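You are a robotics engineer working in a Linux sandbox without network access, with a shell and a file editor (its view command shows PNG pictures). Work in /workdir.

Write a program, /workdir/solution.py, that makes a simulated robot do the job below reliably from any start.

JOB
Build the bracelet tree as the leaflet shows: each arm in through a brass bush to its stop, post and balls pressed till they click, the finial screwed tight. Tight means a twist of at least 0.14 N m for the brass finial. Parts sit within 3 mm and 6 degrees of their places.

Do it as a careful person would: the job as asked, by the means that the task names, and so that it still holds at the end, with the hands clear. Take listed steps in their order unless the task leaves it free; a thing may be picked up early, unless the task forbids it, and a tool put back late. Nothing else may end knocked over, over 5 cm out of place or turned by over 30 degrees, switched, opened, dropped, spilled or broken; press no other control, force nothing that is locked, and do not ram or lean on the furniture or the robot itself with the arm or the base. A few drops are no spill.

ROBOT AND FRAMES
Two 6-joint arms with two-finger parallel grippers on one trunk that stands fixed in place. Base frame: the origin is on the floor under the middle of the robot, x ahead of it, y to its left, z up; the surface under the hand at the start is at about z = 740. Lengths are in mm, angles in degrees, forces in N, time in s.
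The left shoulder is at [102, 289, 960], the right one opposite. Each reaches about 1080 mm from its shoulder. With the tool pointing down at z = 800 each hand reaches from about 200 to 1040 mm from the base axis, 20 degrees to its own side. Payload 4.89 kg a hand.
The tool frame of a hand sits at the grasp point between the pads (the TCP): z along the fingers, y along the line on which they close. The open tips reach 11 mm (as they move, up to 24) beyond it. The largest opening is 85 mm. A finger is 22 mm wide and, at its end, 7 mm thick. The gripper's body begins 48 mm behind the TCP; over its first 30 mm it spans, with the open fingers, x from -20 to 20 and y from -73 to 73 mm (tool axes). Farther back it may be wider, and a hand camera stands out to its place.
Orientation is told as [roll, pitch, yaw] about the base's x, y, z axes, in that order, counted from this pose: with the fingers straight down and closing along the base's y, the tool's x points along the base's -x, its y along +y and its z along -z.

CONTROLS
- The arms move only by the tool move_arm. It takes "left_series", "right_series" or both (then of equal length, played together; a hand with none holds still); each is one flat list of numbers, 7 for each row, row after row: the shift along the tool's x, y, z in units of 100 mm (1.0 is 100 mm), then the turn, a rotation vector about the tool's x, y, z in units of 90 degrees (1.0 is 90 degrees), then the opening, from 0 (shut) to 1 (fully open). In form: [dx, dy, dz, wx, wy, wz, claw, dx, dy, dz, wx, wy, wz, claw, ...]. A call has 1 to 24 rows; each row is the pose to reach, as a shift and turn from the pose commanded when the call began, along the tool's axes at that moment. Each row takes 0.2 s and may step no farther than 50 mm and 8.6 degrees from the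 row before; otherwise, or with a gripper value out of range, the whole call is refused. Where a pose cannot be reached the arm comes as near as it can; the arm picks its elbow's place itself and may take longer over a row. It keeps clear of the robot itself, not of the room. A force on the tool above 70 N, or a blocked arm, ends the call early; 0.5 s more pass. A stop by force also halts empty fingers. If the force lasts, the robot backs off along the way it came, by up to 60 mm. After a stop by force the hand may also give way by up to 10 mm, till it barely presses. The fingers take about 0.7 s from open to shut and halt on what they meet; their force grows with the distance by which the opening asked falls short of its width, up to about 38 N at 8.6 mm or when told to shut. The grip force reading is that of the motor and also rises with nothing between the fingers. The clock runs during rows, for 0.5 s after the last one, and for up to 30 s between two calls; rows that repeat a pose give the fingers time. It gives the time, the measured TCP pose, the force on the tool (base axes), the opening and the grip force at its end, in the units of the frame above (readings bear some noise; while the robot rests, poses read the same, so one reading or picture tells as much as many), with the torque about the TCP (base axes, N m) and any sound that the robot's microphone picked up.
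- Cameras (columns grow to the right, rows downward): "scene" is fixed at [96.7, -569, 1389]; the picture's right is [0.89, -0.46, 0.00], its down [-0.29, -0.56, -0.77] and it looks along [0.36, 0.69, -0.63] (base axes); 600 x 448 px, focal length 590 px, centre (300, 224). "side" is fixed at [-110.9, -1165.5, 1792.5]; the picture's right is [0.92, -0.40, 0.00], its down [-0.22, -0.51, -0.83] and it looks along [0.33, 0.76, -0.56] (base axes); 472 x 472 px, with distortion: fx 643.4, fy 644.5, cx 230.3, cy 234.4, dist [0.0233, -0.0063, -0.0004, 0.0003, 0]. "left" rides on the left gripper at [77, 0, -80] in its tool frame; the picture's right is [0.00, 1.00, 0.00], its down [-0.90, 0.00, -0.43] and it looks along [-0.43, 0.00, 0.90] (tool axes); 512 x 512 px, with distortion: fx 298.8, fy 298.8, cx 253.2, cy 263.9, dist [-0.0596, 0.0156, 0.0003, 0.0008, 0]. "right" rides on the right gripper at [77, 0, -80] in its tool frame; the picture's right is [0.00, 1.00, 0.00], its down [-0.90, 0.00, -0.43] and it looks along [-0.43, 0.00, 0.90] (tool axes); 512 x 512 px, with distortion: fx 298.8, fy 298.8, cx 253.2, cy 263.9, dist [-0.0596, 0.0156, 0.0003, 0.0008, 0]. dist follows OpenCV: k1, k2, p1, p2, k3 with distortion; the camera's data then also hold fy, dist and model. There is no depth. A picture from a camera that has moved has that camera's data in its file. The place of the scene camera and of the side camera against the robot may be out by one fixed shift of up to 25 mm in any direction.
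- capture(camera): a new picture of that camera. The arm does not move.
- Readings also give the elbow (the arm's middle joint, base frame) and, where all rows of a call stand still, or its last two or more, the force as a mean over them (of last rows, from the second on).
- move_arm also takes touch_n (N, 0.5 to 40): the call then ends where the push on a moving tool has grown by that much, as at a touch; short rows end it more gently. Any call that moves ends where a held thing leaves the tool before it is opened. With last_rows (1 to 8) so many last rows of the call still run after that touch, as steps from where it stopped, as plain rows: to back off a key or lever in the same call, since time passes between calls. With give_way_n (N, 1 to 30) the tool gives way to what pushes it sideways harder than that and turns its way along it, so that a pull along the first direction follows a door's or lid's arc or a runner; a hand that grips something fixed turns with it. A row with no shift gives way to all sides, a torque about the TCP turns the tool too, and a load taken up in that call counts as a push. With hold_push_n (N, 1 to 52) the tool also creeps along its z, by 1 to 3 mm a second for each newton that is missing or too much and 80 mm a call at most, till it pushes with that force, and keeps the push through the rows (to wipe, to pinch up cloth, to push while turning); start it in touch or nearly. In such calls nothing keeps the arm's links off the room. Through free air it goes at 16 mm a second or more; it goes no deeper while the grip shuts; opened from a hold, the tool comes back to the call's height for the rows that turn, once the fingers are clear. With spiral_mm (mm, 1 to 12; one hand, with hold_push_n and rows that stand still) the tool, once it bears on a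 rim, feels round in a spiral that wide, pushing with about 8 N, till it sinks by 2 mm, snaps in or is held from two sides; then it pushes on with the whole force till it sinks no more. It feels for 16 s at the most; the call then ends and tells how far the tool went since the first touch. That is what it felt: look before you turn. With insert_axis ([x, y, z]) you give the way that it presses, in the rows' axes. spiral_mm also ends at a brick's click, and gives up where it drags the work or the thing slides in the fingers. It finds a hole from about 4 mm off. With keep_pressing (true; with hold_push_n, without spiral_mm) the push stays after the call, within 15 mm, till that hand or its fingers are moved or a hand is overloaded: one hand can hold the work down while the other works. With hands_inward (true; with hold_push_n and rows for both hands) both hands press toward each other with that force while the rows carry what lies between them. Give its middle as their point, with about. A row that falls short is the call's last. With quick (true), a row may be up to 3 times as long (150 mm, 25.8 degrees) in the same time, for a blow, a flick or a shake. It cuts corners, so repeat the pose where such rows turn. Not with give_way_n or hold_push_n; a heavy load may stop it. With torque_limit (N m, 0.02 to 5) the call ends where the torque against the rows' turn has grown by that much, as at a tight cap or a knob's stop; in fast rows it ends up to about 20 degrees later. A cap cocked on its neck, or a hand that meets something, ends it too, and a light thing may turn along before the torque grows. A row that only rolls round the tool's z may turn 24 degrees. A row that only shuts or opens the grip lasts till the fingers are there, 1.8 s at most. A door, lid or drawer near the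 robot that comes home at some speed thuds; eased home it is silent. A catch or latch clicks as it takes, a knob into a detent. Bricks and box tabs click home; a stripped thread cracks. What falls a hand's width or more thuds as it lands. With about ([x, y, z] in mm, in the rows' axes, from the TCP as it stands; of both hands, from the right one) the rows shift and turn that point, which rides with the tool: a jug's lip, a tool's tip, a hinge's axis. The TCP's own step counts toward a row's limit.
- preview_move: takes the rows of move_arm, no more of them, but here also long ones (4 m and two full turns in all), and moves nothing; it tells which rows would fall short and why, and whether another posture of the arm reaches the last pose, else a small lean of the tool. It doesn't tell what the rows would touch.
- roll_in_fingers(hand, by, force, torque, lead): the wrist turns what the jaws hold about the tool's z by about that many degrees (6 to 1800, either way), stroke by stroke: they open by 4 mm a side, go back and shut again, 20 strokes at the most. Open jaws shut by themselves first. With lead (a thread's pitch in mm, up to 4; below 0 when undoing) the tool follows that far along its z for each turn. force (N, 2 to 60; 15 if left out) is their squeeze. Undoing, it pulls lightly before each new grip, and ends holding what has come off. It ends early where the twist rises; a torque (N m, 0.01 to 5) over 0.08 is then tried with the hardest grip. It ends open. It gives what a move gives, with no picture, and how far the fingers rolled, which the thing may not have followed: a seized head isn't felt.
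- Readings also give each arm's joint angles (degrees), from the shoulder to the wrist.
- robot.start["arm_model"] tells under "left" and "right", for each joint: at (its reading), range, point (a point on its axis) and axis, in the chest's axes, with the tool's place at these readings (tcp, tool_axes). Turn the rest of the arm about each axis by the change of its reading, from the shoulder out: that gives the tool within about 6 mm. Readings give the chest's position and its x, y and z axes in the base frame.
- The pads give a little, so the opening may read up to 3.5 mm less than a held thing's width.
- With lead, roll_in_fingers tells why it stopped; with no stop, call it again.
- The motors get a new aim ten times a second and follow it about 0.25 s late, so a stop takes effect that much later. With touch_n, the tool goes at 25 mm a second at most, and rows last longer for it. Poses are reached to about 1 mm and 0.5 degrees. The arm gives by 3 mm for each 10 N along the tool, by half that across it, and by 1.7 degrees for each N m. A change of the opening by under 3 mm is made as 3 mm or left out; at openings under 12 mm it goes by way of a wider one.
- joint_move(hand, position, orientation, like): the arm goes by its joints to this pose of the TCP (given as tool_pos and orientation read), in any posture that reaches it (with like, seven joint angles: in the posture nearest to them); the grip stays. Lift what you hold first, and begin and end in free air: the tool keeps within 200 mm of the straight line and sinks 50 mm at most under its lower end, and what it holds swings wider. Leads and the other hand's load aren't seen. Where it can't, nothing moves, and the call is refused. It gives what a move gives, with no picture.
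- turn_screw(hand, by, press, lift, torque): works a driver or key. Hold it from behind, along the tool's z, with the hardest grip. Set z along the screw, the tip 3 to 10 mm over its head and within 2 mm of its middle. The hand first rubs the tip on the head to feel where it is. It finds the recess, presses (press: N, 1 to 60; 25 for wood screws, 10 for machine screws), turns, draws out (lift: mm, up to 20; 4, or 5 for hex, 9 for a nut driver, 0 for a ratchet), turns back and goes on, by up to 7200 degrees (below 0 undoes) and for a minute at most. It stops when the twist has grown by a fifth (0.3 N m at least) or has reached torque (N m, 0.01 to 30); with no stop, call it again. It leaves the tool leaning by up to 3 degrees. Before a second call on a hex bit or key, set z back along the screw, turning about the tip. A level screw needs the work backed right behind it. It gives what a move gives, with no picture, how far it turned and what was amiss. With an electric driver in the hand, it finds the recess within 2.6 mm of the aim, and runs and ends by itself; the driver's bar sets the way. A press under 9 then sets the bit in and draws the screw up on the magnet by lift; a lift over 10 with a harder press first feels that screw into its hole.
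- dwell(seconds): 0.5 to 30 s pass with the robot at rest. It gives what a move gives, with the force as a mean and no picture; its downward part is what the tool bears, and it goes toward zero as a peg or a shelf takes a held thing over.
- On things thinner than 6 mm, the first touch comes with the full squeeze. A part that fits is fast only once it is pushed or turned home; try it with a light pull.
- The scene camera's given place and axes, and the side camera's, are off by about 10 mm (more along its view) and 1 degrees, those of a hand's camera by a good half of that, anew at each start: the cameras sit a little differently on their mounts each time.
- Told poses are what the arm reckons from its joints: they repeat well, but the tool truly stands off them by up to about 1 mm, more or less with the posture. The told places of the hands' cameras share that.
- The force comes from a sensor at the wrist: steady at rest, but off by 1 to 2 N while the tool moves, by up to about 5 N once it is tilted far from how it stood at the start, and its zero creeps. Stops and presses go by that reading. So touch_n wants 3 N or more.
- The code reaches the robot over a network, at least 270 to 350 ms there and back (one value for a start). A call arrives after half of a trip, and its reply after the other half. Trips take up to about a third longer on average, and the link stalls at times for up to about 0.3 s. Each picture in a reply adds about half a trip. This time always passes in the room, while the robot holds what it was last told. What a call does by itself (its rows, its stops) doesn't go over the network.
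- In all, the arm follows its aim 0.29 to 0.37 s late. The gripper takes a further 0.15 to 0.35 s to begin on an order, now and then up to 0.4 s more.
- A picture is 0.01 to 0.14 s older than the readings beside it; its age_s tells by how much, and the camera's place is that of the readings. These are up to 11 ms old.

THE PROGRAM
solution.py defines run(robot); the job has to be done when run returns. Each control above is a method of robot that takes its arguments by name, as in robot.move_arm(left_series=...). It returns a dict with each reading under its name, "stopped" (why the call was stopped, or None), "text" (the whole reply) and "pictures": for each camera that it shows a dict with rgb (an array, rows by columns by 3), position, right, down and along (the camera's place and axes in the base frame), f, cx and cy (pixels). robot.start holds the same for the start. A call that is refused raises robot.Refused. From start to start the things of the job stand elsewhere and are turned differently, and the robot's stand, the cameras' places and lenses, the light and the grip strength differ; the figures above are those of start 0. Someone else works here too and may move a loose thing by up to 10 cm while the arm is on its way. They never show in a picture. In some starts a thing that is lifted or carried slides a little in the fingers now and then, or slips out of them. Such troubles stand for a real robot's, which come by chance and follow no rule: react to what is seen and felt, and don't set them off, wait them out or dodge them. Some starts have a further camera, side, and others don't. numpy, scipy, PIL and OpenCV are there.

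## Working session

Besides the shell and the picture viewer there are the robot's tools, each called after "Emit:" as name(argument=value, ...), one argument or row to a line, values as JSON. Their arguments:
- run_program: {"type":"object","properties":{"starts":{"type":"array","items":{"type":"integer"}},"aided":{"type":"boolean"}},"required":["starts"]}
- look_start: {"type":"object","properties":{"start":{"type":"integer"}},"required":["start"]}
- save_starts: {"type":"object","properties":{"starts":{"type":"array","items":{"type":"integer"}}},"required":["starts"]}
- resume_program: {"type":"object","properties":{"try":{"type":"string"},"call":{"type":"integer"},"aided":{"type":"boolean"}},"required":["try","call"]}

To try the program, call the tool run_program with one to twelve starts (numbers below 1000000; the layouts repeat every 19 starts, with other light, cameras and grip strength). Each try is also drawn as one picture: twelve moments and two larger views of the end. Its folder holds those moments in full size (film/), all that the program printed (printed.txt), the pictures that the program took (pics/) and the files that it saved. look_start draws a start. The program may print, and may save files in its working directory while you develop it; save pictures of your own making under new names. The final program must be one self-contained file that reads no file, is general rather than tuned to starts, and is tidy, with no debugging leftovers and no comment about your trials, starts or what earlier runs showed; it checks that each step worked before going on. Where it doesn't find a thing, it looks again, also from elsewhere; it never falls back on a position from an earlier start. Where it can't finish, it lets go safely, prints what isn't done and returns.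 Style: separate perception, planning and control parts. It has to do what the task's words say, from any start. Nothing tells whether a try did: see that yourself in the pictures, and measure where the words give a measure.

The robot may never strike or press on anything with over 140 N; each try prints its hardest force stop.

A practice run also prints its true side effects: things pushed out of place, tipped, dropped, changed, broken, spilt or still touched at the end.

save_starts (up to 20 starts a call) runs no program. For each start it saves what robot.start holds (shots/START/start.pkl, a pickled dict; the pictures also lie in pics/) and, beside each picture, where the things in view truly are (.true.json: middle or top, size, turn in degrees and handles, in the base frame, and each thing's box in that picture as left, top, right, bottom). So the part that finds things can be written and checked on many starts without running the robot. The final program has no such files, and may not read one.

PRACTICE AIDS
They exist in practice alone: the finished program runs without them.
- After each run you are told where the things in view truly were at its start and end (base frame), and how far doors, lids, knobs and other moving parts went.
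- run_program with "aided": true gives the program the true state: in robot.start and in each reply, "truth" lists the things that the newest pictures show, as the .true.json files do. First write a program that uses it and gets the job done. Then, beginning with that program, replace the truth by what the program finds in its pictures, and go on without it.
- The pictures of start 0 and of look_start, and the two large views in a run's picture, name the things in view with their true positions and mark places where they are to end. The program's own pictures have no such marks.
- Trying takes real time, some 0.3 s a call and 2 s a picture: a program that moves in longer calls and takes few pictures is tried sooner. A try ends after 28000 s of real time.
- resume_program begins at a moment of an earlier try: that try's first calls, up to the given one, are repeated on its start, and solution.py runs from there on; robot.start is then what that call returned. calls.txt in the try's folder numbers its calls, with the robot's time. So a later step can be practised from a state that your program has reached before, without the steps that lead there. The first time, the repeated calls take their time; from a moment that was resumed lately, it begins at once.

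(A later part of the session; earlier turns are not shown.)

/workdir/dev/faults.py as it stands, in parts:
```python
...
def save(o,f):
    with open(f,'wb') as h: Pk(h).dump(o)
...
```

Emit:
run_program(
  starts=[108,109,110,111],
)

```text
start 108: the program ran to its end; ended at 2502 s after 1259 calls; force stops 0; side effects: none; picture: runs/035_start108/film.png
truly, at the start (base frame, mm): weighted tree foot middle [513.0, 38.0, 755.0], turned -143.0 degrees; square collar middle [334.0, -11.0, 748.0], turned 130.0 degrees; cross arm middle [492.0, 400.0, 765.0], turned -95.0 degrees; cross arm middle [488.0, 358.0, 765.0], turned -95.0 degrees; cross arm middle [484.0, 316.0, 765.0], turned -95.0 degrees; cross arm middle [481.0, 276.0, 765.0], turned -95.0 degrees; cross arm middle [477.0, 233.0, 765.0], turned -95.0 degrees; tree post middle [405.0, -167.0, 755.0], turned -87.0 degrees; end ball middle [412.0, -268.0, 758.0], turned -86.0 degrees; end ball middle [416.0, -328.0, 758.0], turned -86.0 degrees; end ball middle [477.0, -264.0, 758.0], turned -86.0 degrees; end ball middle [481.0, -324.0, 758.0], turned -86.0 degrees; end ball middle [542.0, -260.0, 758.0], turned -86.0 degrees; brass finial middle [546.0, -320.0, 765.0], turned -86.0 degrees; arm rest board middle [491.0, 316.0, 752.0], turned -95.0 degrees; knob board middle [479.0, -294.0, 747.0], turned -86.0 degrees
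truly, at the end (base frame, mm): weighted tree foot middle [512.0, 35.0, 755.0], turned 82.0 degrees; square collar middle [512.0, 35.0, 778.0], turned -98.0 degrees; cross arm middle [506.0, 36.0, 959.0], turned -98.0 degrees; cross arm middle [506.0, 36.0, 879.0], turned -98.0 degrees; cross arm middle [513.0, 41.0, 999.0], turned 172.0 degrees; cross arm middle [513.0, 41.0, 919.0], turned 172.0 degrees; cross arm middle [514.0, 42.0, 839.0], turned 172.0 degrees; tree post middle [512.0, 35.0, 893.0], turned -98.0 degrees; end ball middle [594.0, 23.0, 959.0], turned 82.0 degrees; end ball middle [501.0, -47.0, 919.0], turned -8.0 degrees; end ball middle [594.0, 23.0, 879.0], turned 82.0 degrees; end ball middle [501.0, -46.0, 839.0], turned -8.0 degrees; end ball middle [501.0, -47.0, 999.0], turned 172.0 degrees; brass finial middle [512.0, 35.0, 1042.0], turned -31.0 degrees; blue lead middle [311.0, -540.0, 743.0]; blue plug middle [444.0, -598.0, 747.0], turned -90.0 degrees
setback: the arm met the rim of its bush
setback: the ball slipped out of the right hand
the bracelet tree is built

start 109: the program ran to its end; ended at 2045 s after 1031 calls; force stops 0; side effects: none; picture: runs/035_start109/film.png
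truly, at the start (base frame, mm): weighted tree foot middle [485.0, 44.0, 755.0], turned 141.0 degrees; square collar middle [316.0, 32.0, 748.0], turned -3.0 degrees; cross arm middle [489.0, 367.0, 765.0], turned -100.0 degrees; cross arm middle [482.0, 325.0, 765.0], turned -100.0 degrees; cross arm middle [475.0, 284.0, 765.0], turned -100.0 degrees; cross arm middle [468.0, 244.0, 765.0], turned -100.0 degrees; cross arm middle [460.0, 201.0, 765.0], turned -100.0 degrees; tree post middle [395.0, -126.0, 755.0], turned -95.0 degrees; end ball middle [386.0, -235.0, 758.0], turned -92.0 degrees; end ball middle [384.0, -294.0, 758.0], turned -92.0 degrees; end ball middle [451.0, -237.0, 758.0], turned -92.0 degrees; end ball middle [449.0, -297.0, 758.0], turned -92.0 degrees; end ball middle [516.0, -239.0, 758.0], turned -92.0 degrees; brass finial middle [514.0, -299.0, 765.0], turned -92.0 degrees; leaflet middle [738.0, 136.0, 873.0], turned -101.0 degrees; arm rest board middle [481.0, 284.0, 752.0], turned -100.0 degrees
truly, at the end (base frame, mm): weighted tree foot middle [485.0, 42.0, 755.0], turned 83.0 degrees; square collar middle [485.0, 42.0, 778.0], turned 82.0 degrees; cross arm middle [478.0, 43.0, 959.0], turned -97.0 degrees; cross arm middle [478.0, 43.0, 879.0], turned -97.0 degrees; cross arm middle [486.0, 49.0, 999.0], turned 173.0 degrees; cross arm middle [486.0, 49.0, 919.0], turned 173.0 degrees; cross arm middle [485.0, 49.0, 839.0], turned 173.0 degrees; tree post middle [485.0, 42.0, 893.0], turned -97.0 degrees; end ball middle [475.0, -39.0, 839.0], turned -7.0 degrees; end ball middle [475.0, -39.0, 999.0], turned -7.0 degrees; end ball middle [567.0, 33.0, 879.0], turned 83.0 degrees; end ball middle [475.0, -40.0, 919.0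], turned -7.0 degrees; end ball middle [566.0, 33.0, 959.0], turned 83.0 degrees; brass finial middle [485.0, 42.0, 1042.0], turned -39.0 degrees; blue lead middle [311.0, -540.0, 743.0]; blue plug middle [444.0, -598.0, 747.0], turned -90.0 degrees
the bracelet tree is built

start 110: the program ran to its end; ended at 3676 s after 1866 calls; force stops 0; side effects: none; picture: runs/035_start110/film.png
truly, at the start (base frame, mm): weighted tree foot middle [320.0, 30.0, 755.0], turned 18.0 degrees; square collar middle [549.0, -23.0, 748.0], turned -106.0 degrees; cross arm middle [365.0, 370.0, 765.0], turned -122.0 degrees; cross arm middle [343.0, 335.0, 765.0], turned -122.0 degrees; cross arm middle [320.0, 299.0, 765.0], turned -122.0 degrees; cross arm middle [299.0, 265.0, 765.0], turned -122.0 degrees; cross arm middle [276.0, 228.0, 765.0], turned -122.0 degrees; tree post middle [350.0, -118.0, 755.0], turned -94.0 degrees; end ball middle [254.0, -216.0, 758.0], turned -102.0 degrees; end ball middle [242.0, -275.0, 758.0], turned -102.0 degrees; end ball middle [317.0, -229.0, 758.0], turned -102.0 degrees; end ball middle [305.0, -288.0, 758.0], turned -102.0 degrees; end ball middle [381.0, -243.0, 758.0], turned -102.0 degrees; brass finial middle [369.0, -301.0, 765.0], turned -102.0 degrees; arm rest board middle [326.0, 296.0, 752.0], turned -122.0 degrees; leaflet middle [730.0, -58.0, 873.0], turned -79.0 degrees
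truly, at the end (base frame, mm): weighted tree foot middle [320.0, 34.0, 755.0], turned -74.0 degrees; square collar middle [321.0, 34.0, 778.0], turned -75.0 degrees; cross arm middle [327.0, 36.0, 839.0], turned 106.0 degrees; cross arm middle [326.0, 36.0, 919.0], turned 106.0 degrees; cross arm middle [318.0, 40.0, 879.0], turned -164.0 degrees; cross arm middle [318.0, 41.0, 959.0], turned -164.0 degrees; cross arm middle [326.0, 35.0, 999.0], turned 106.0 degrees; tree post middle [320.0, 34.0, 893.0], turned -164.0 degrees; end ball middle [240.0, 11.0, 999.0], turned 106.0 degrees; end ball middle [241.0, 12.0, 839.0], turned -74.0 degrees; end ball middle [343.0, -46.0, 879.0], turned 16.0 degrees; end ball middle [240.0, 12.0, 919.0], turned -74.0 degrees; end ball middle [342.0, -45.0, 959.0], turned 16.0 degrees; brass finial middle [320.0, 34.0, 1042.0], turned -60.0 degrees; blue lead middle [311.0, -540.0, 743.0]; blue plug middle [444.0, -598.0, 747.0], turned -90.0 degrees
setback: the arm met the rim of its bush
setback: the arm met the rim of its bush
setback: the arm met the rim of its bush
setback: the ball slipped out of the right hand
setback: the right hand shut on 0 mm, not 24
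setback: the ball slipped out of the right hand
the bracelet tree is built

start 111: the program ran to its end; ended at 3116 s after 1621 calls; force stops 0; side effects: none; picture: runs/035_start111/film.png
truly, at the start (base frame, mm): weighted tree foot middle [430.0, 131.0, 755.0], turned 12.0 degrees; square collar middle [270.0, 170.0, 748.0], turned -70.0 degrees; cross arm middle [364.0, 471.0, 765.0], turned -70.0 degrees; cross arm middle [378.0, 432.0, 765.0], turned -70.0 degrees; cross arm middle [393.0, 392.0, 765.0], turned -70.0 degrees; cross arm middle [407.0, 354.0, 765.0], turned -70.0 degrees; cross arm middle [421.0, 313.0, 765.0], turned -70.0 degrees; tree post middle [449.0, -82.0, 755.0], turned -74.0 degrees; end ball middle [235.0, -212.0, 758.0], turned -92.0 degrees; end ball middle [233.0, -272.0, 758.0], turned -92.0 degrees; end ball middle [300.0, -214.0, 758.0], turned -92.0 degrees; end ball middle [298.0, -274.0, 758.0], turned -92.0 degrees; end ball middle [365.0, -217.0, 758.0], turned -92.0 degrees; brass finial middle [363.0, -277.0, 765.0], turned -92.0 degrees; arm rest board middle [398.0, 395.0, 752.0], turned -70.0 degrees; leaflet middle [753.0, 149.0, 873.0], turned -92.0 degrees
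truly, at the end (base frame, mm): weighted tree foot middle [431.0, 132.0, 755.0], turned -12.0 degrees; square collar middle [430.0, 132.0, 778.0], turned 167.0 degrees; cross arm middle [425.0, 134.0, 959.0], turned -102.0 degrees; cross arm middle [425.0, 134.0, 879.0], turned -102.0 degrees; cross arm middle [432.0, 138.0, 999.0], turned 168.0 degrees; cross arm middle [432.0, 139.0, 919.0], turned 168.0 degrees; cross arm middle [432.0, 139.0, 839.0], turned 168.0 degrees; tree post middle [431.0, 132.0, 893.0], turned -102.0 degrees; end ball middle [512.0, 114.0, 959.0], turned 78.0 degrees; end ball middle [413.0, 52.0, 919.0], turned -12.0 degrees; end ball middle [413.0, 51.0, 999.0], turned 168.0 degrees; end ball middle [413.0, 52.0, 839.0], turned -12.0 degrees; end ball middle [512.0, 114.0, 879.0], turned 78.0 degrees; brass finial middle [431.0, 132.0, 1042.0], turned -96.0 degrees; blue lead middle [311.0, -490.0, 743.0]; blue plug middle [444.0, -548.0, 747.0], turned -90.0 degrees
setback: the arm met the rim of its bush
setback: the ball slipped out of the right hand
setback: the ball slipped out of the right hand
setback: arms had slid back from their stops
the bracelet tree is built
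```

View /workdir/runs/035_start110/film.png

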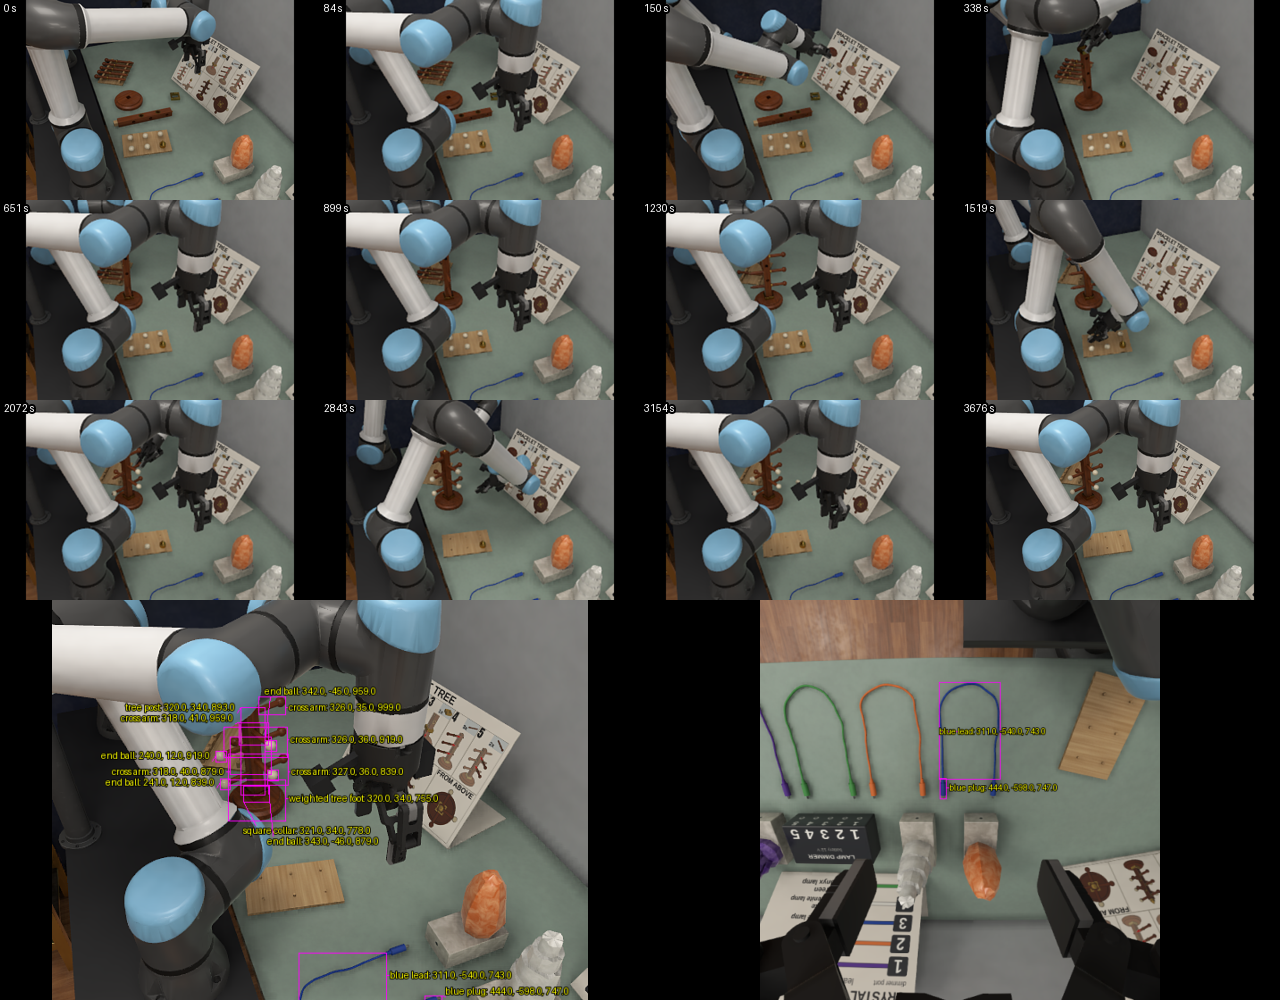

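View /workdir/runs/035_start111/film.png

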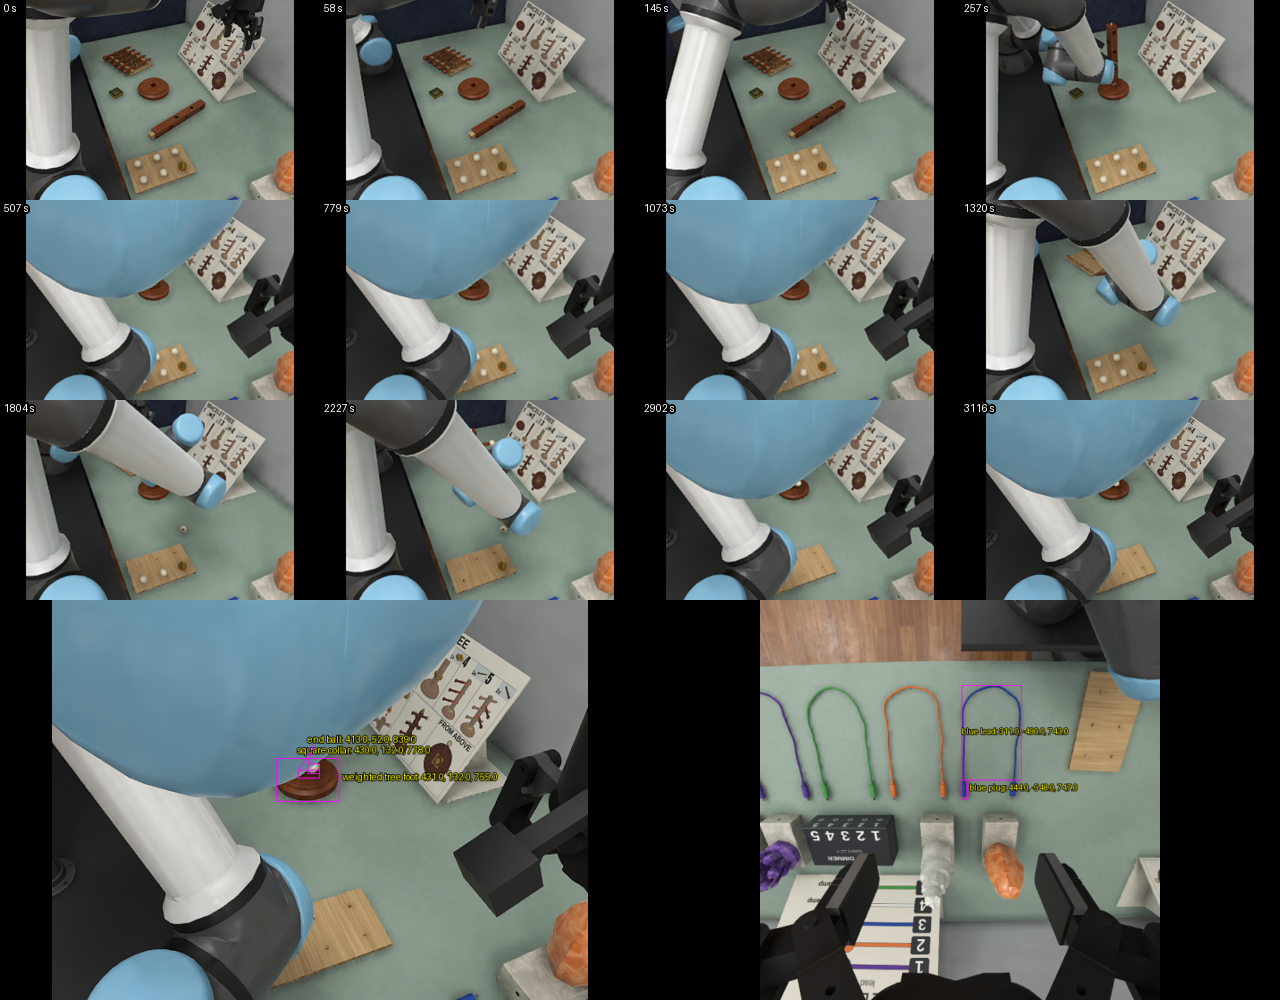

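View /workdir/runs/035_start108/film.png

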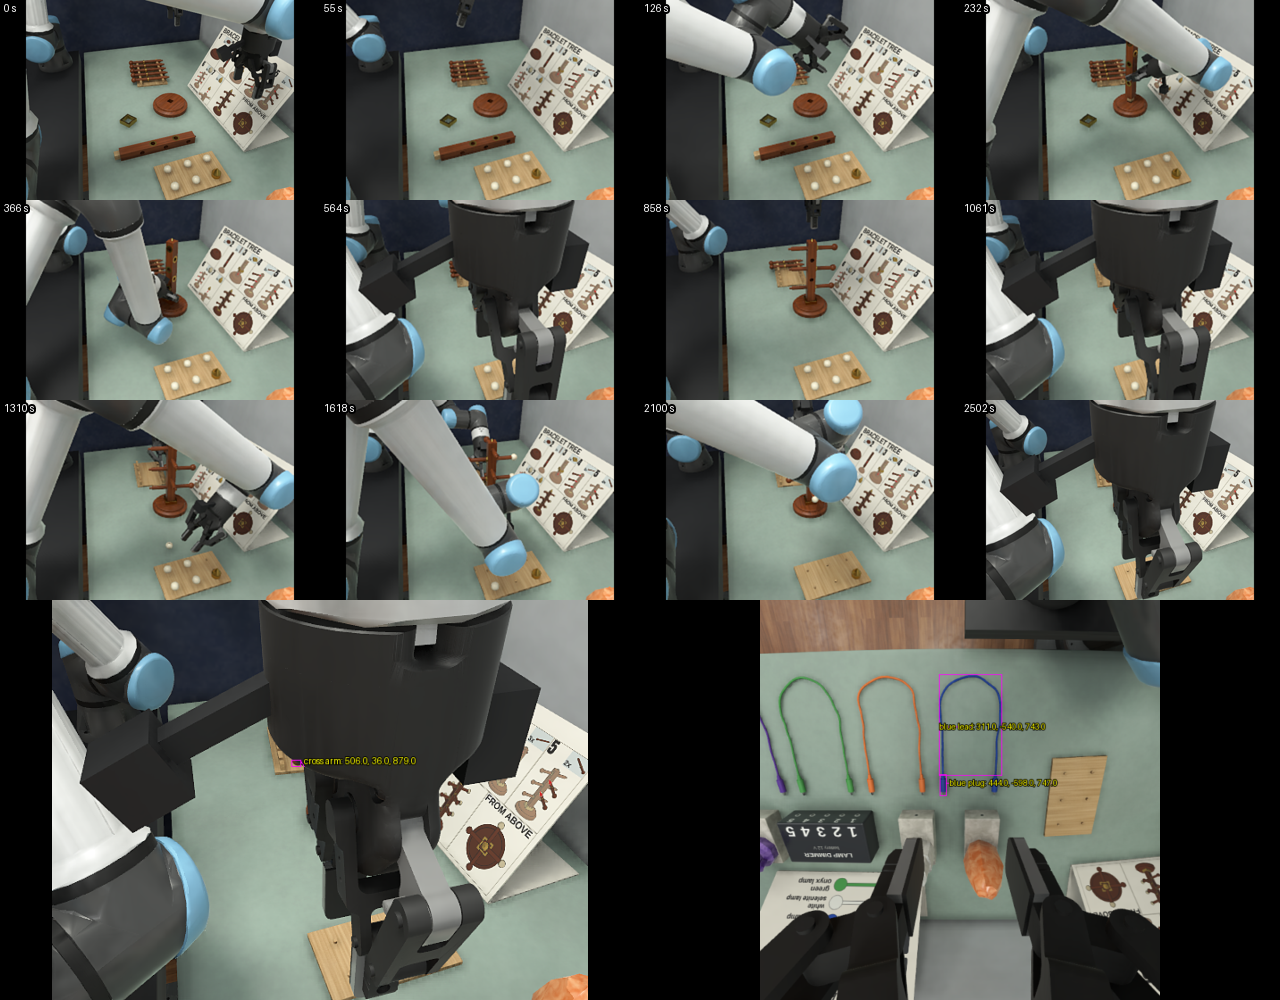

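View /workdir/runs/035_start109/film.png

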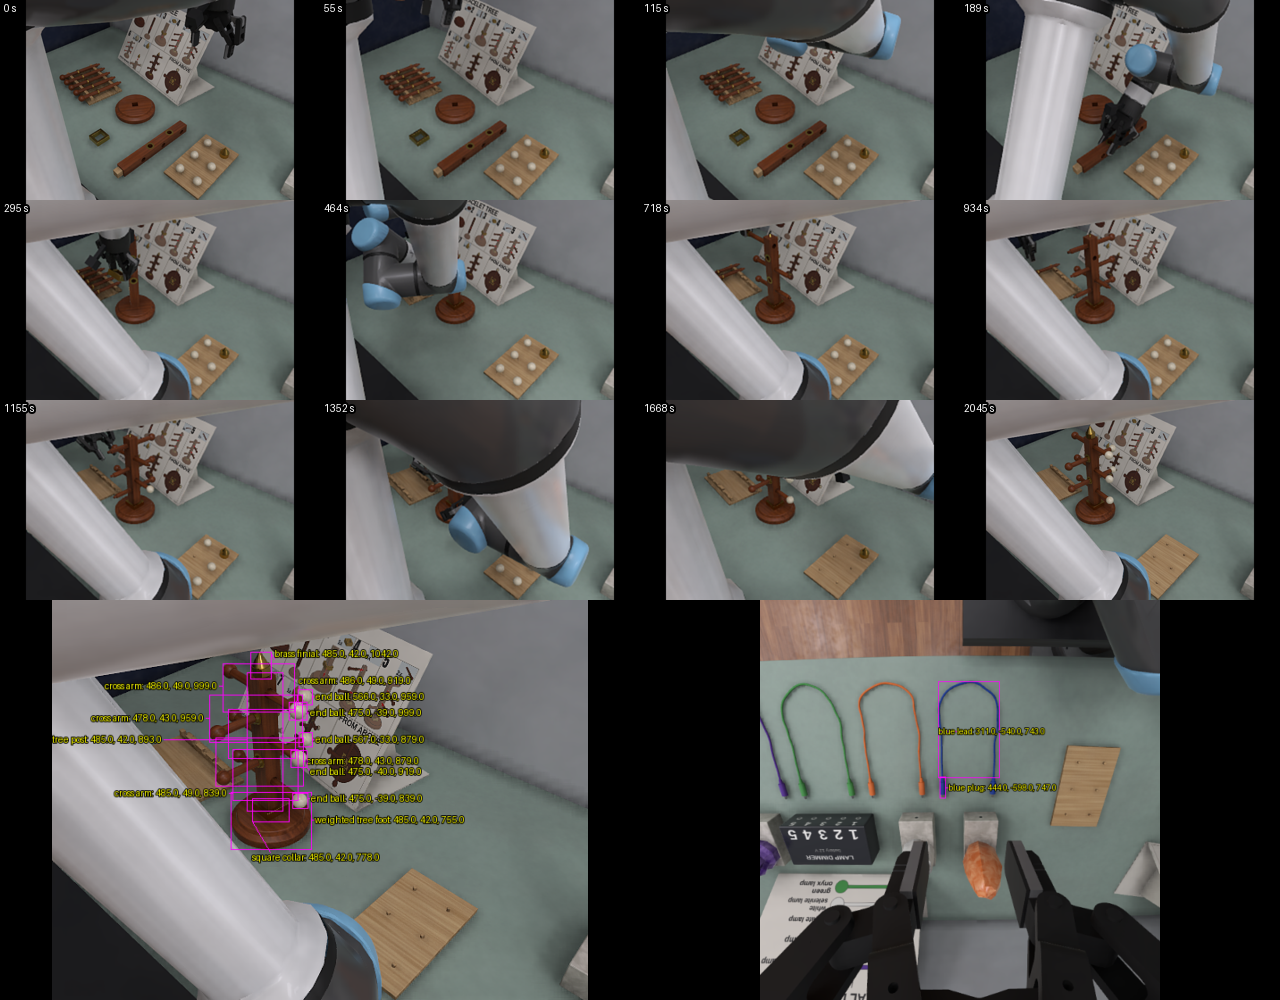

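```bash
cd /workdir && sed -n 1,260p src/70_job.py
```

```text
# ----------------------------------------------------------------------------------------------
# Handling: taking, lining up and leaving parts
# ----------------------------------------------------------------------------------------------


class Handling:
    """What the hands do with any part."""

    def __init__(self, robot):
        self.link = Link(robot)
        self.hands = self.link.hands
        self.world = World(self.hands)
        self.motion = Motion(self.world)
        self.sight = Sight(self.world, self.motion)
        self.takers = {}

    def taker(self, shape):
        """The hand that holds such a part, else the one that can take most of the loose ones; if
        that leaves it open, the one that was chosen last, or that on whose side they lie."""
        for hand in self.hands:
            if hand.load and hand.load.shape is shape:
                return hand
        parts = self.sight.loose(shape)
        self.takers[shape] = max(self.hands, key=lambda hand: (
            sum(bool(Errand(self.world, shape, [hand]).options(part)) for part in parts),
            hand is self.takers.get(shape),
            hand.kinematics.side * sum(part.position[1] - self.sight.centre[1] for part in parts)))
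        return self.takers[shape]

    def choose(self, errand):
        """A part that the errand can be done with, and the hand and tool pose that grasp it. Where
        none lies well, one is first laid down in a better way."""
        for _ in range(6):
            parts = self.sight.loose(errand.shape)
            choice = errand.grasp(parts)
            if choice:
                return choice
            choice = errand.lift(parts)
            if not choice:
                parts[0].astray = True
                raise Setback(f"the {errand.shape.name} can't be grasped where it lies")
            part, hand, planned = choice
            if self.pick(hand, part, planned, in_passing=True):
                self.put_down(hand, errand)
        raise Setback(f"the {errand.shape.name} doesn't come to lie well")

    def take(self, shape, hands, seats=(), rise=0.0, target=None):
        """Has a part of that shape in one of the hands, which it returns."""
        for hand in hands:
            if hand.load and hand.load.shape is shape:
                return hand
        for _ in range(3):
            part, hand, planned = self.choose(Errand(self.world, shape, hands, seats, rise, target))
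            if self.pick(hand, part, planned):
                return hand
        raise Setback(f"the {shape.name} isn't where it is looked for")

    def pick(self, hand, part, planned, in_passing=False):
        """Looks at a part from above its planned grasp and lifts it. False if it has moved."""
        hand.in_passing, held = in_passing, place(inverse(planned), part.middle)
        self.motion.approach(hand, shifted(planned, Z * HOVER), OPENING[part.shape])
        part.astray = not self.sight.glance(hand, part)
        tools = [tool for tool in (lifts(part, cramped=True) if in_passing else grasps(part))
                 if max(separation(tool, planned)) < 12]
        if part.astray or not tools:
            return False
        grasp = min(tools, key=lambda tool: separation(tool, planned)[1]
                    + norm(place(tool, held) - part.middle))
        hand.way_out = [shifted(grasp, Z * HOVER)]
        part.astray = True
        hand.glide(shifted(grasp, Z * 45))
        if not hand.glide(grasp, 5, touch_n=7) and hand.position[2] > grasp[2, 3] + 3:
            hand.bar(grasp)
            self.world.bumps += list(place(hand.pose, OPEN_TIPS))
            raise Setback(f"the fingers met something above the {part.shape.name}")
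        hand.settle(grasp)
        hand.hold(part)
        part.astray = False
        hand.shift(Z * 16, 5)
        hand.way_out = []
        hand.glide(shifted(grasp, Z * CARRYING[part.shape]), 15)
        return True

    def put_down(self, hand, errand=None):
        """Lays the held part on a free spot, from which the errand can be done if one is given."""
        part = hand.load
        tool = (errand or Errand(self.world, part.shape, [hand])).landing(hand)
        self.motion.approach(hand, shifted(tool, Z * CARRYING[part.shape]))
        hand.way_out = [shifted(tool, Z * HOVER)]
        hand.glide(shifted(tool, Z * 25))
        hand.glide(tool, 3, touch_n=4)
        hand.ease_off()
        hand.let_go(part)
        part.astray = part.shape not in LONG
        hand.withdraw()

    def best_seat(self, hand, target, seats, rise, liking=lambda seat: 0):
        planner = self.world.close_planner(hand, OPENING[hand.load.shape], [hand.load, target])
        eases = [seat_ease(planner, hand.load.offset, target.pose @ seat, rise) for seat in seats]
        if max(eases) < 0:
            hand.in_passing = True
            raise Setback(f"the {hand.load.shape.name}'s place is out of reach")
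        return max(zip(eases, seats), key=lambda pair: min(pair[0], 25) + liking(pair[1]))[1]

    def line_up(self, hand, target, seat, away, target_pivot, pivot):
        """Holds the part in line with a seat, given in the target's frame, and that far from it.
        Returns the tool pose that seats it."""
        goal = shifted(target.pose @ seat, away) @ inverse(hand.load.offset)
        for _ in range(3):
            self.motion.approach(hand, goal)
            self.sight.relate(hand, target, target_pivot, pivot)
            goal = shifted(seating(hand.load, target.pose @ seat), away)
            distance, angle = separation(hand.pose, goal)
            if distance < 7 and angle < 3.5:
                hand.way_out = [goal]
                return shifted(goal, -away)
        raise Setback(f"the {hand.load.shape.name} doesn't come in line")

    @contextlib.contextmanager
    def at_seat(self, hand, rest=None):
        """For moves that bring the held part onto its seat. If it slips meanwhile, the step goes
        on provided that it shows where it would come to rest; without such a pose, where it was."""
        part, hold = hand.load, hand.load.offset
        try:
            yield
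        except Slip:
            part.pose = hand.pose @ hold if rest is None else rest
            hand.set_opening(OPENING[part.shape])
            if not self.sight.confirms(hand, part):
                part.fall()
                raise
            part.astray = False

    def come_free(self):
        """Frees both hands from whatever a failed try left them at."""
        for hand in sorted(self.hands, key=lambda hand: not hand.load):
            if hand.way_out and not hand.load and hand.claw == 0 and hand.opening > 3:
                hand.ease_off()
                hand.set_opening(min(hand.opening + 16, FULL_OPENING))
            hand.withdraw()

    def put_back(self, everything=True):
        """Lays down what the hands hold, or only what they hold in passing."""
        for hand in self.hands:
            if hand.load and (everything or hand.in_passing):
                self.put_down(hand)

    def give_up(self):
        """Lays down what is held and takes the hands clear, as far as that can be done."""
        for action in (self.come_free, self.put_back, self.come_free):
            with contextlib.suppress(*TROUBLES):
                action()
        for hand in self.hands:
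            with contextlib.suppress(*TROUBLES):
                if hand.load:
                    hand.way_out = [hand.aim]
                    hand.shift(Z * (TABLE - hand.position[2]), 5, touch_n=4)
                    hand.let_go(hand.load)
                self.motion.park(hand)


# ----------------------------------------------------------------------------------------------
# The job
# ----------------------------------------------------------------------------------------------

TRIES = 9
TIGHT = 0.2
QUARTERS = turns(90)


class Assembly(Handling):
    """The steps of the leaflet. Each can be begun again after a setback."""

    def __init__(self, robot):
        super().__init__(robot)
        self.foot = self.post = self.finial = None
        self.arms, self.balls, self.fastened = {}, {}, set()

    def steps(self):
        """Pairs of what a step achieves and the call that does it, in the leaflet's order."""
        arms = [(f"arm {index + 1} in its bush", functools.partial(self.fit_arm, index))
                for index in range(5)]
        balls = [(f"ball on arm {index + 1}", functools.partial(self.fit_ball, index))
                 for index in (3, 4, 0, 1, 2)]
        return [("room surveyed", self.sight.survey_room), ("parts found", self.find_parts),
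                ("post pressed into the foot", self.fit_post),
                ("collar on the post", self.fit_collar), *arms, *balls,
                ("arms checked at their stops", self.check_arms),
                ("finial screwed tight", self.fit_finial), ("last look", self.finish)]

    def attempt(self, step):
        for failures in range(TRIES):
            try:
                self.come_free()
                if self.post and self.post.astray and self.foot.carrier:
                    self.sight.find_tree(self.tree)
                self.put_back(everything=failures in (3, 5, 7))
                return step()
            except TROUBLES as trouble:
                print(f"setback: {trouble}")
        raise Setback("too many setbacks")

    @property
    def tree(self):
        """The post, then all that is joined to it."""
        def stands_on_post(part):
            return isinstance(part, Part) and (part is self.post or stands_on_post(part.carrier))

        return [self.post] + [part for part in self.world.parts if stands_on_post(part.carrier)]

    def seat(self, index):
        return self.post.pose @ hole_seat(HOLES[index])

    def knob_hand(self, index):
        """The hand on whose side an arm's knob is."""
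        return min(self.hands, key=lambda hand: hand.kinematics.side * self.seat(index)[1, 2])

    def find_parts(self):
        self.sight.survey_parts()
        self.foot, self.post, self.finial = (self.world.loose(s)[0] for s in (FOOT, POST, FINIAL))

    def fit_post(self):
        if self.foot.carrier is None:
            self.set_post()
        if self.post not in self.fastened:
            self.press_post()

    def set_post(self):
        foot, post, rise = self.sight.loose(FOOT)[0], self.post, TENON_LENGTH + 24
        hand = self.take(POST, self.hands, [foot.pose @ seat for seat in QUARTERS], rise)
        side = self.taker(ARM).kinematics.side
        seat = self.best_seat(hand, foot, QUARTERS, rise,
                              lambda seat: 6 * side * (foot.pose @ seat)[1, 0])
        home = self.line_up(hand, foot, seat, Z * rise, ORIGIN, -Z * TENON_LENGTH / 2)
        seat = nearest_seat(foot.pose, post)
        with self.at_seat(hand, shifted(seat, 3 * Z)):
            self.sink_tenon(hand, home)
        post.pose = seat
        foot.attach(post)
        hand.let_go(post)
        hand.withdraw()

    def sink_tenon(self, hand, home):
        hand.settle(shifted(home, Z * (TENON_LENGTH + 4)))
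        clicks = self.link.clicks
        hand.feed(-Z, 12, 2, 5)
        if hand.position[2] - home[2, 3] > TENON_LENGTH - 4:
            raise Setback("the tenon met the rim of the socket")
        hand.feed(-Z, 20, 2, 6)
        if self.link.clicks == clicks:
            hand.feed(-Z, 26, 2, 45)
        if self.link.clicks > clicks:
            self.fastened.add(self.post)
        elif hand.position[2] - home[2, 3] > 5:
            raise Setback("the tenon sticks in the socket")
        hand.ease_off()
        hand.way_out = [backed(hand.aim, 70)]
```

```bash
cd /workdir && for s in 108 111 110; do ls runs/035_start$s/pics | grep png | tail -6 | tr '\n' ' '; echo; done; python3 - <<'E'
from PIL import Image
import glob
rows=[]
for s in (108,111,110):
    fs=sorted(glob.glob(f'runs/035_start{s}/pics/*.png'), key=lambda f:int(f.split('/')[-1].split('_')[0]))
    fs=[f for f in fs if 'left' in f or 'right' in f][-4:]
    rows.append(fs)
W=Image.new('RGB',(4*384,3*384))
for r,fs in enumerate(rows):
    for c,f in enumerate(fs):
        W.paste(Image.open(f).convert('RGB').resize((384,384)),(c*384,r*384))
W.save('v/last_035.png')
E
```

```text
918_right.png 932_right.png 967_left.png 981_right.png 985_right.png 989_right.png 
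911_right.png 919_left.png 930_right.png 933_right.png 940_right.png 958_right.png 
923_left.png 934_right.png 937_right.png 943_right.png 961_right.png 996_left.png 
```

View /workdir/v/last_035.png

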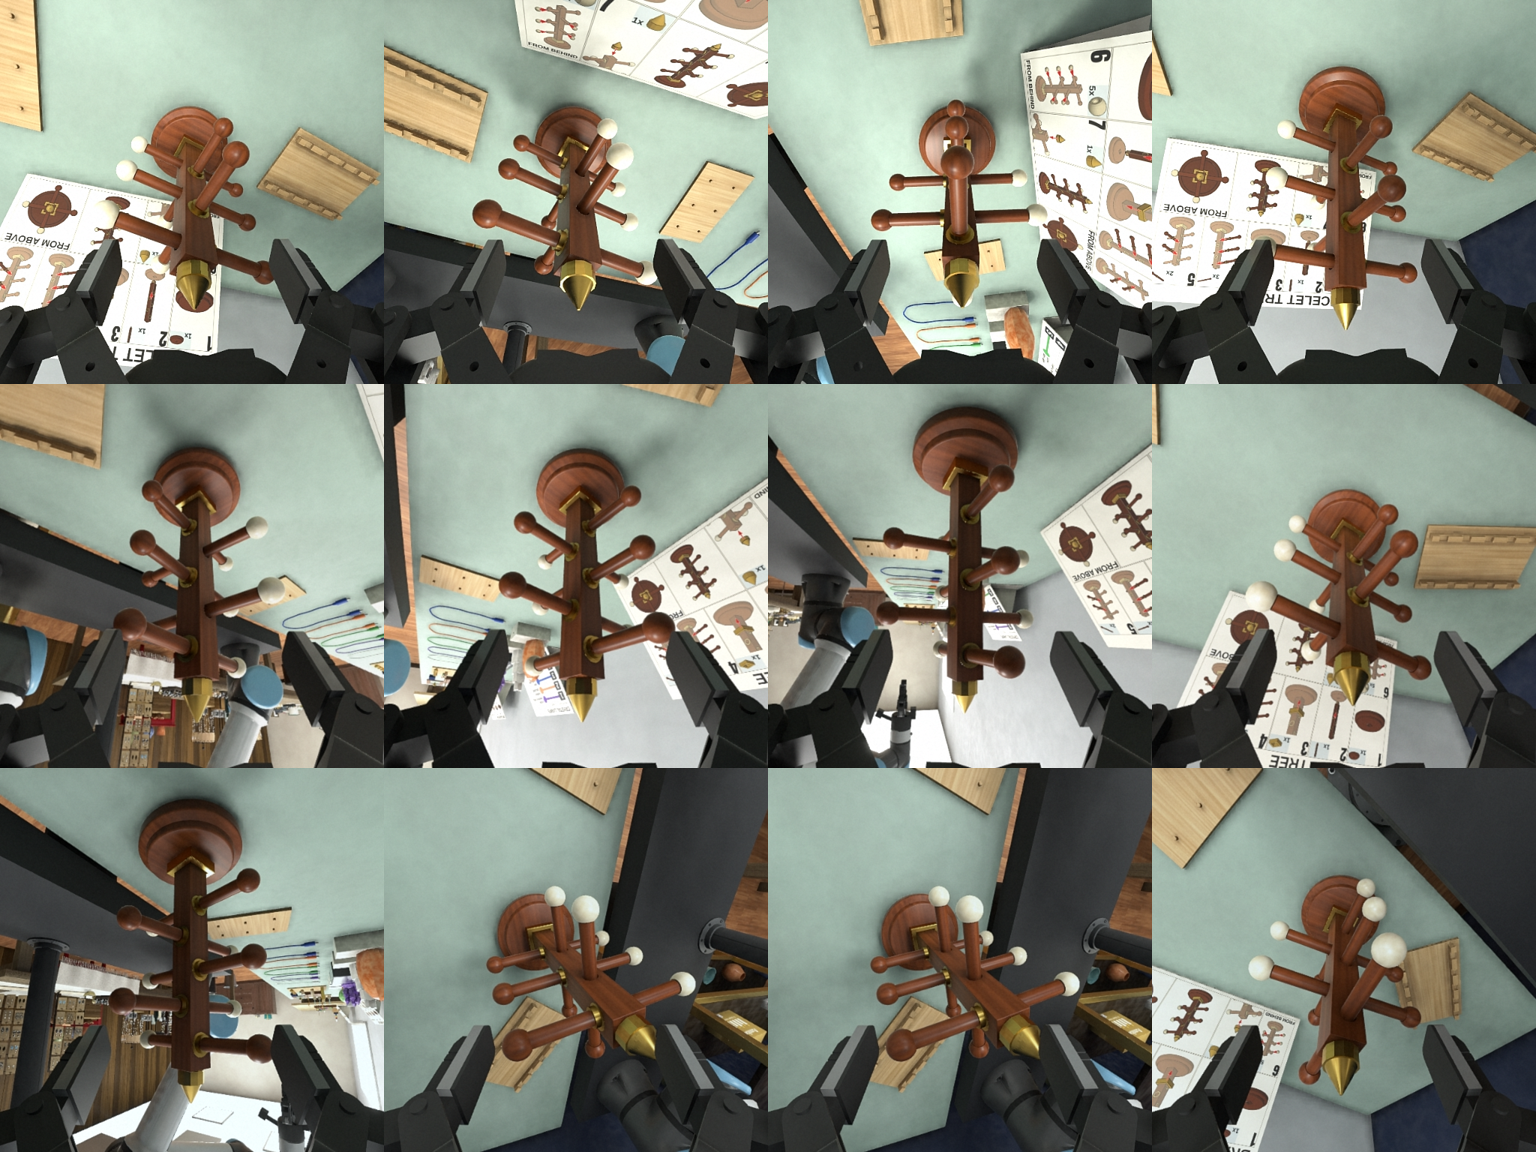

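```bash
cd /workdir && cp solution.py dev/final_035.py && md5sum solution.py runs/035_start111/solution.py runs/033_start100/solution.py
```

```text
904d048f814d3aeda9010f34a64aab91  solution.py
904d048f814d3aeda9010f34a64aab91  runs/035_start111/solution.py
904d048f814d3aeda9010f34a64aab91  runs/033_start100/solution.py
```

Emit:
run_program(
  starts=[112,113,114,115],
)

```text
start 112: the program ran to its end; ended at 3280 s after 1638 calls; force stops 0; side effects: none; picture: runs/036_start112/film.png
truly, at the start (base frame, mm): weighted tree foot middle [445.0, 28.0, 755.0], turned 152.0 degrees; square collar middle [474.0, 171.0, 748.0], turned 96.0 degrees; cross arm middle [347.0, 409.0, 765.0], turned -88.0 degrees; cross arm middle [348.0, 367.0, 765.0], turned -88.0 degrees; cross arm middle [350.0, 325.0, 765.0], turned -88.0 degrees; cross arm middle [351.0, 284.0, 765.0], turned -88.0 degrees; cross arm middle [352.0, 241.0, 765.0], turned -88.0 degrees; tree post middle [383.0, -159.0, 755.0], turned -104.0 degrees; end ball middle [381.0, -274.0, 758.0], turned -104.0 degrees; end ball middle [366.0, -332.0, 758.0], turned -104.0 degrees; end ball middle [444.0, -289.0, 758.0], turned -104.0 degrees; end ball middle [429.0, -348.0, 758.0], turned -104.0 degrees; end ball middle [507.0, -305.0, 758.0], turned -104.0 degrees; brass finial middle [492.0, -364.0, 765.0], turned -104.0 degrees; salt lamp middle [574.0, -511.0, 835.0], turned -90.0 degrees; knob board middle [436.0, -319.0, 747.0], turned -104.0 degrees
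truly, at the end (base frame, mm): weighted tree foot middle [444.0, 28.0, 755.0], turned 89.0 degrees; square collar middle [444.0, 28.0, 778.0], turned -1.0 degrees; cross arm middle [444.0, 34.0, 999.0], turned 179.0 degrees; cross arm middle [438.0, 28.0, 959.0], turned -91.0 degrees; cross arm middle [438.0, 28.0, 879.0], turned -91.0 degrees; cross arm middle [444.0, 34.0, 919.0], turned 179.0 degrees; cross arm middle [444.0, 34.0, 839.0], turned 179.0 degrees; tree post middle [444.0, 28.0, 893.0], turned -91.0 degrees; end ball middle [443.0, -55.0, 999.0], turned 179.0 degrees; end ball middle [443.0, -55.0, 919.0], turned 179.0 degrees; end ball middle [527.0, 27.0, 879.0], turned 89.0 degrees; end ball middle [443.0, -55.0, 839.0], turned -1.0 degrees; end ball middle [527.0, 27.0, 959.0], turned 89.0 degrees; brass finial middle [444.0, 28.0, 1042.0], turned -27.0 degrees; blue lead middle [311.0, -540.0, 743.0]; blue plug middle [444.0, -598.0, 747.0], turned -90.0 degrees
setback: the ball slipped out of the right hand
setback: the ball slipped out of the right hand
the bracelet tree is built

start 113: the program ran to its end; ended at 3285 s after 1690 calls; force stops 0; side effects: none; picture: runs/036_start113/film.png
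truly, at the start (base frame, mm): weighted tree foot middle [339.0, 12.0, 755.0], turned -90.0 degrees; square collar middle [364.0, 162.0, 748.0], turned -48.0 degrees; cross arm middle [404.0, 420.0, 765.0], turned -98.0 degrees; cross arm middle [398.0, 378.0, 765.0], turned -98.0 degrees; cross arm middle [391.0, 337.0, 765.0], turned -98.0 degrees; cross arm middle [386.0, 297.0, 765.0], turned -98.0 degrees; cross arm middle [379.0, 254.0, 765.0], turned -98.0 degrees; tree post middle [396.0, -118.0, 755.0], turned -92.0 degrees; end ball middle [247.0, -219.0, 758.0], turned -79.0 degrees; end ball middle [259.0, -278.0, 758.0], turned -79.0 degrees; end ball middle [311.0, -206.0, 758.0], turned -79.0 degrees; end ball middle [323.0, -265.0, 758.0], turned -79.0 degrees; end ball middle [375.0, -194.0, 758.0], turned -79.0 degrees; brass finial middle [386.0, -253.0, 765.0], turned -79.0 degrees; arm rest board middle [398.0, 337.0, 752.0], turned -98.0 degrees; leaflet middle [735.0, -30.0, 873.0], turned -93.0 degrees
truly, at the end (base frame, mm): weighted tree foot middle [333.0, 13.0, 755.0], turned 170.0 degrees; square collar middle [333.0, 13.0, 778.0], turned -9.0 degrees; cross arm middle [334.0, 19.0, 959.0], turned 170.0 degrees; cross arm middle [334.0, 20.0, 879.0], turned 170.0 degrees; cross arm middle [339.0, 12.0, 999.0], turned 80.0 degrees; cross arm middle [339.0, 12.0, 919.0], turned 80.0 degrees; cross arm middle [339.0, 12.0, 839.0], turned 80.0 degrees; tree post middle [333.0, 13.0, 893.0], turned 170.0 degrees; end ball middle [252.0, 27.0, 919.0], turned 80.0 degrees; end ball middle [252.0, 27.0, 999.0], turned 80.0 degrees; end ball middle [319.0, -68.0, 959.0], turned -10.0 degrees; end ball middle [252.0, 27.0, 839.0], turned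 -100.0 degrees; end ball middle [319.0, -68.0, 879.0], turned -10.0 degrees; brass finial middle [333.0, 13.0, 1042.0], turned -117.0 degrees; blue lead middle [311.0, -540.0, 743.0]; blue plug middle [444.0, -598.0, 747.0], turned -90.0 degrees
setback: the ball slipped out of the right hand
setback: the ball slipped out of the right hand
setback: arms had slid back from their stops
the bracelet tree is built

start 114: the program ran to its end; ended at 2209 s after 1143 calls; force stops 0; side effects: none; picture: runs/036_start114/film.png
truly, at the start (base frame, mm): weighted tree foot middle [568.0, 107.0, 755.0], turned 10.0 degrees; square collar middle [387.0, 165.0, 748.0], turned -68.0 degrees; cross arm middle [381.0, 460.0, 765.0], turned -94.0 degrees; cross arm middle [378.0, 418.0, 765.0], turned -94.0 degrees; cross arm middle [375.0, 377.0, 765.0], turned -94.0 degrees; cross arm middle [372.0, 336.0, 765.0], turned -94.0 degrees; cross arm middle [369.0, 293.0, 765.0], turned -94.0 degrees; tree post middle [355.0, -37.0, 755.0], turned -93.0 degrees; end ball middle [259.0, -121.0, 758.0], turned -99.0 degrees; end ball middle [249.0, -180.0, 758.0], turned -99.0 degrees; end ball middle [323.0, -131.0, 758.0], turned -99.0 degrees; end ball middle [313.0, -191.0, 758.0], turned -99.0 degrees; end ball middle [387.0, -142.0, 758.0], turned -99.0 degrees; brass finial middle [377.0, -201.0, 765.0], turned -99.0 degrees; arm rest board middle [381.0, 377.0, 752.0], turned -94.0 degrees; leaflet middle [767.0, 174.0, 873.0], turned -90.0 degrees
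truly, at the end (base frame, mm): weighted tree foot middle [568.0, 106.0, 755.0], turned -28.0 degrees; square collar middle [568.0, 106.0, 778.0], turned 61.0 degrees; cross arm middle [562.0, 109.0, 959.0], turned -118.0 degrees; cross arm middle [562.0, 109.0, 879.0], turned -118.0 degrees; cross arm middle [571.0, 111.0, 999.0], turned 152.0 degrees; cross arm middle [571.0, 111.0, 919.0], turned 152.0 degrees; cross arm middle [571.0, 112.0, 839.0], turned 152.0 degrees; tree post middle [568.0, 106.0, 893.0], turned -118.0 degrees; end ball middle [528.0, 33.0, 839.0], turned -28.0 degrees; end ball middle [529.0, 33.0, 999.0], turned -28.0 degrees; end ball middle [640.0, 67.0, 959.0], turned 62.0 degrees; end ball middle [529.0, 33.0, 919.0], turned -28.0 degrees; end ball middle [641.0, 67.0, 879.0], turned 62.0 degrees; brass finial middle [568.0, 106.0, 1042.0], turned -64.0 degrees; orange plug middle [444.0, -546.0, 747.0], turned -90.0 degrees; blue plug middle [444.0, -498.0, 747.0], turned -90.0 degrees
setback: the arm met the rim of its bush
setback: the ball met the pin off its hole
the bracelet tree is built

start 115: the program ran to its end; ended at 2247 s after 1092 calls; force stops 0; side effects: none; picture: runs/036_start115/film.png
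truly, at the start (base frame, mm): weighted tree foot middle [636.0, 400.0, 755.0], turned 84.0 degrees; square collar middle [457.0, 380.0, 748.0], turned 179.0 degrees; cross arm middle [511.0, 714.0, 765.0], turned -64.0 degrees; cross arm middle [529.0, 676.0, 765.0], turned -64.0 degrees; cross arm middle [547.0, 638.0, 765.0], turned -64.0 degrees; cross arm middle [565.0, 601.0, 765.0], turned -64.0 degrees; cross arm middle [584.0, 562.0, 765.0], turned -64.0 degrees; tree post middle [650.0, 189.0, 755.0], turned -76.0 degrees; end ball middle [438.0, 31.0, 758.0], turned -92.0 degrees; end ball middle [436.0, -29.0, 758.0], turned -92.0 degrees; end ball middle [503.0, 29.0, 758.0], turned -92.0 degrees; end ball middle [501.0, -31.0, 758.0], turned -92.0 degrees; end ball middle [568.0, 26.0, 758.0], turned -92.0 degrees; brass finial middle [566.0, -34.0, 765.0], turned -92.0 degrees; arm rest board middle [553.0, 641.0, 752.0], turned -64.0 degrees; knob board middle [502.0, -1.0, 747.0], turned -92.0 degrees
truly, at the end (base frame, mm): weighted tree foot middle [636.0, 401.0, 755.0], turned 167.0 degrees; square collar middle [635.0, 401.0, 778.0], turned -103.0 degrees; cross arm middle [630.0, 402.0, 959.0], turned -103.0 degrees; cross arm middle [630.0, 402.0, 879.0], turned -103.0 degrees; cross arm middle [637.0, 407.0, 999.0], turned 167.0 degrees; cross arm middle [637.0, 407.0, 919.0], turned 167.0 degrees; cross arm middle [637.0, 407.0, 839.0], turned 166.0 degrees; tree post middle [636.0, 401.0, 893.0], turned -103.0 degrees; end ball middle [616.0, 320.0, 839.0], turned -14.0 degrees; end ball middle [617.0, 320.0, 999.0], turned -13.0 degrees; end ball middle [717.0, 382.0, 959.0], turned 77.0 degrees; end ball middle [617.0, 320.0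, 919.0], turned -13.0 degrees; end ball middle [717.0, 382.0, 879.0], turned 77.0 degrees; brass finial middle [636.0, 401.0, 1042.0], turned -52.0 degrees
the bracelet tree is built
```

```bash
cd /workdir && cat > dev/ends.py <<'E'
"""Montage of a run: per start, the film's last frame and the program's last three hand pictures."""
import glob, sys
from PIL import Image
run, starts = sys.argv[1], sys.argv[2:]
S = 340
W = Image.new('RGB', (455 + 3 * S, S * len(starts)))
for r, s in enumerate(starts):
    d = f'runs/{run}_start{s}'
    W.paste(Image.open(sorted(glob.glob(d + '/film/*.png'))[-1]).convert('RGB').resize((455, S)), (0, r * S))
    fs = sorted(glob.glob(d + '/pics/*.png'), key=lambda f: int(f.split('/')[-1].split('_')[0]))
    fs = [f for f in fs if 'left' in f or 'right' in f][-3:]
    for c, f in enumerate(fs):
        W.paste(Image.open(f).convert('RGB').resize((S, S)), (455 + c * S, r * S))
W.save(f'v/ends_{run}.png')
E
python3 dev/ends.py 036 112 113 114 115
```

```text
(no output)
```

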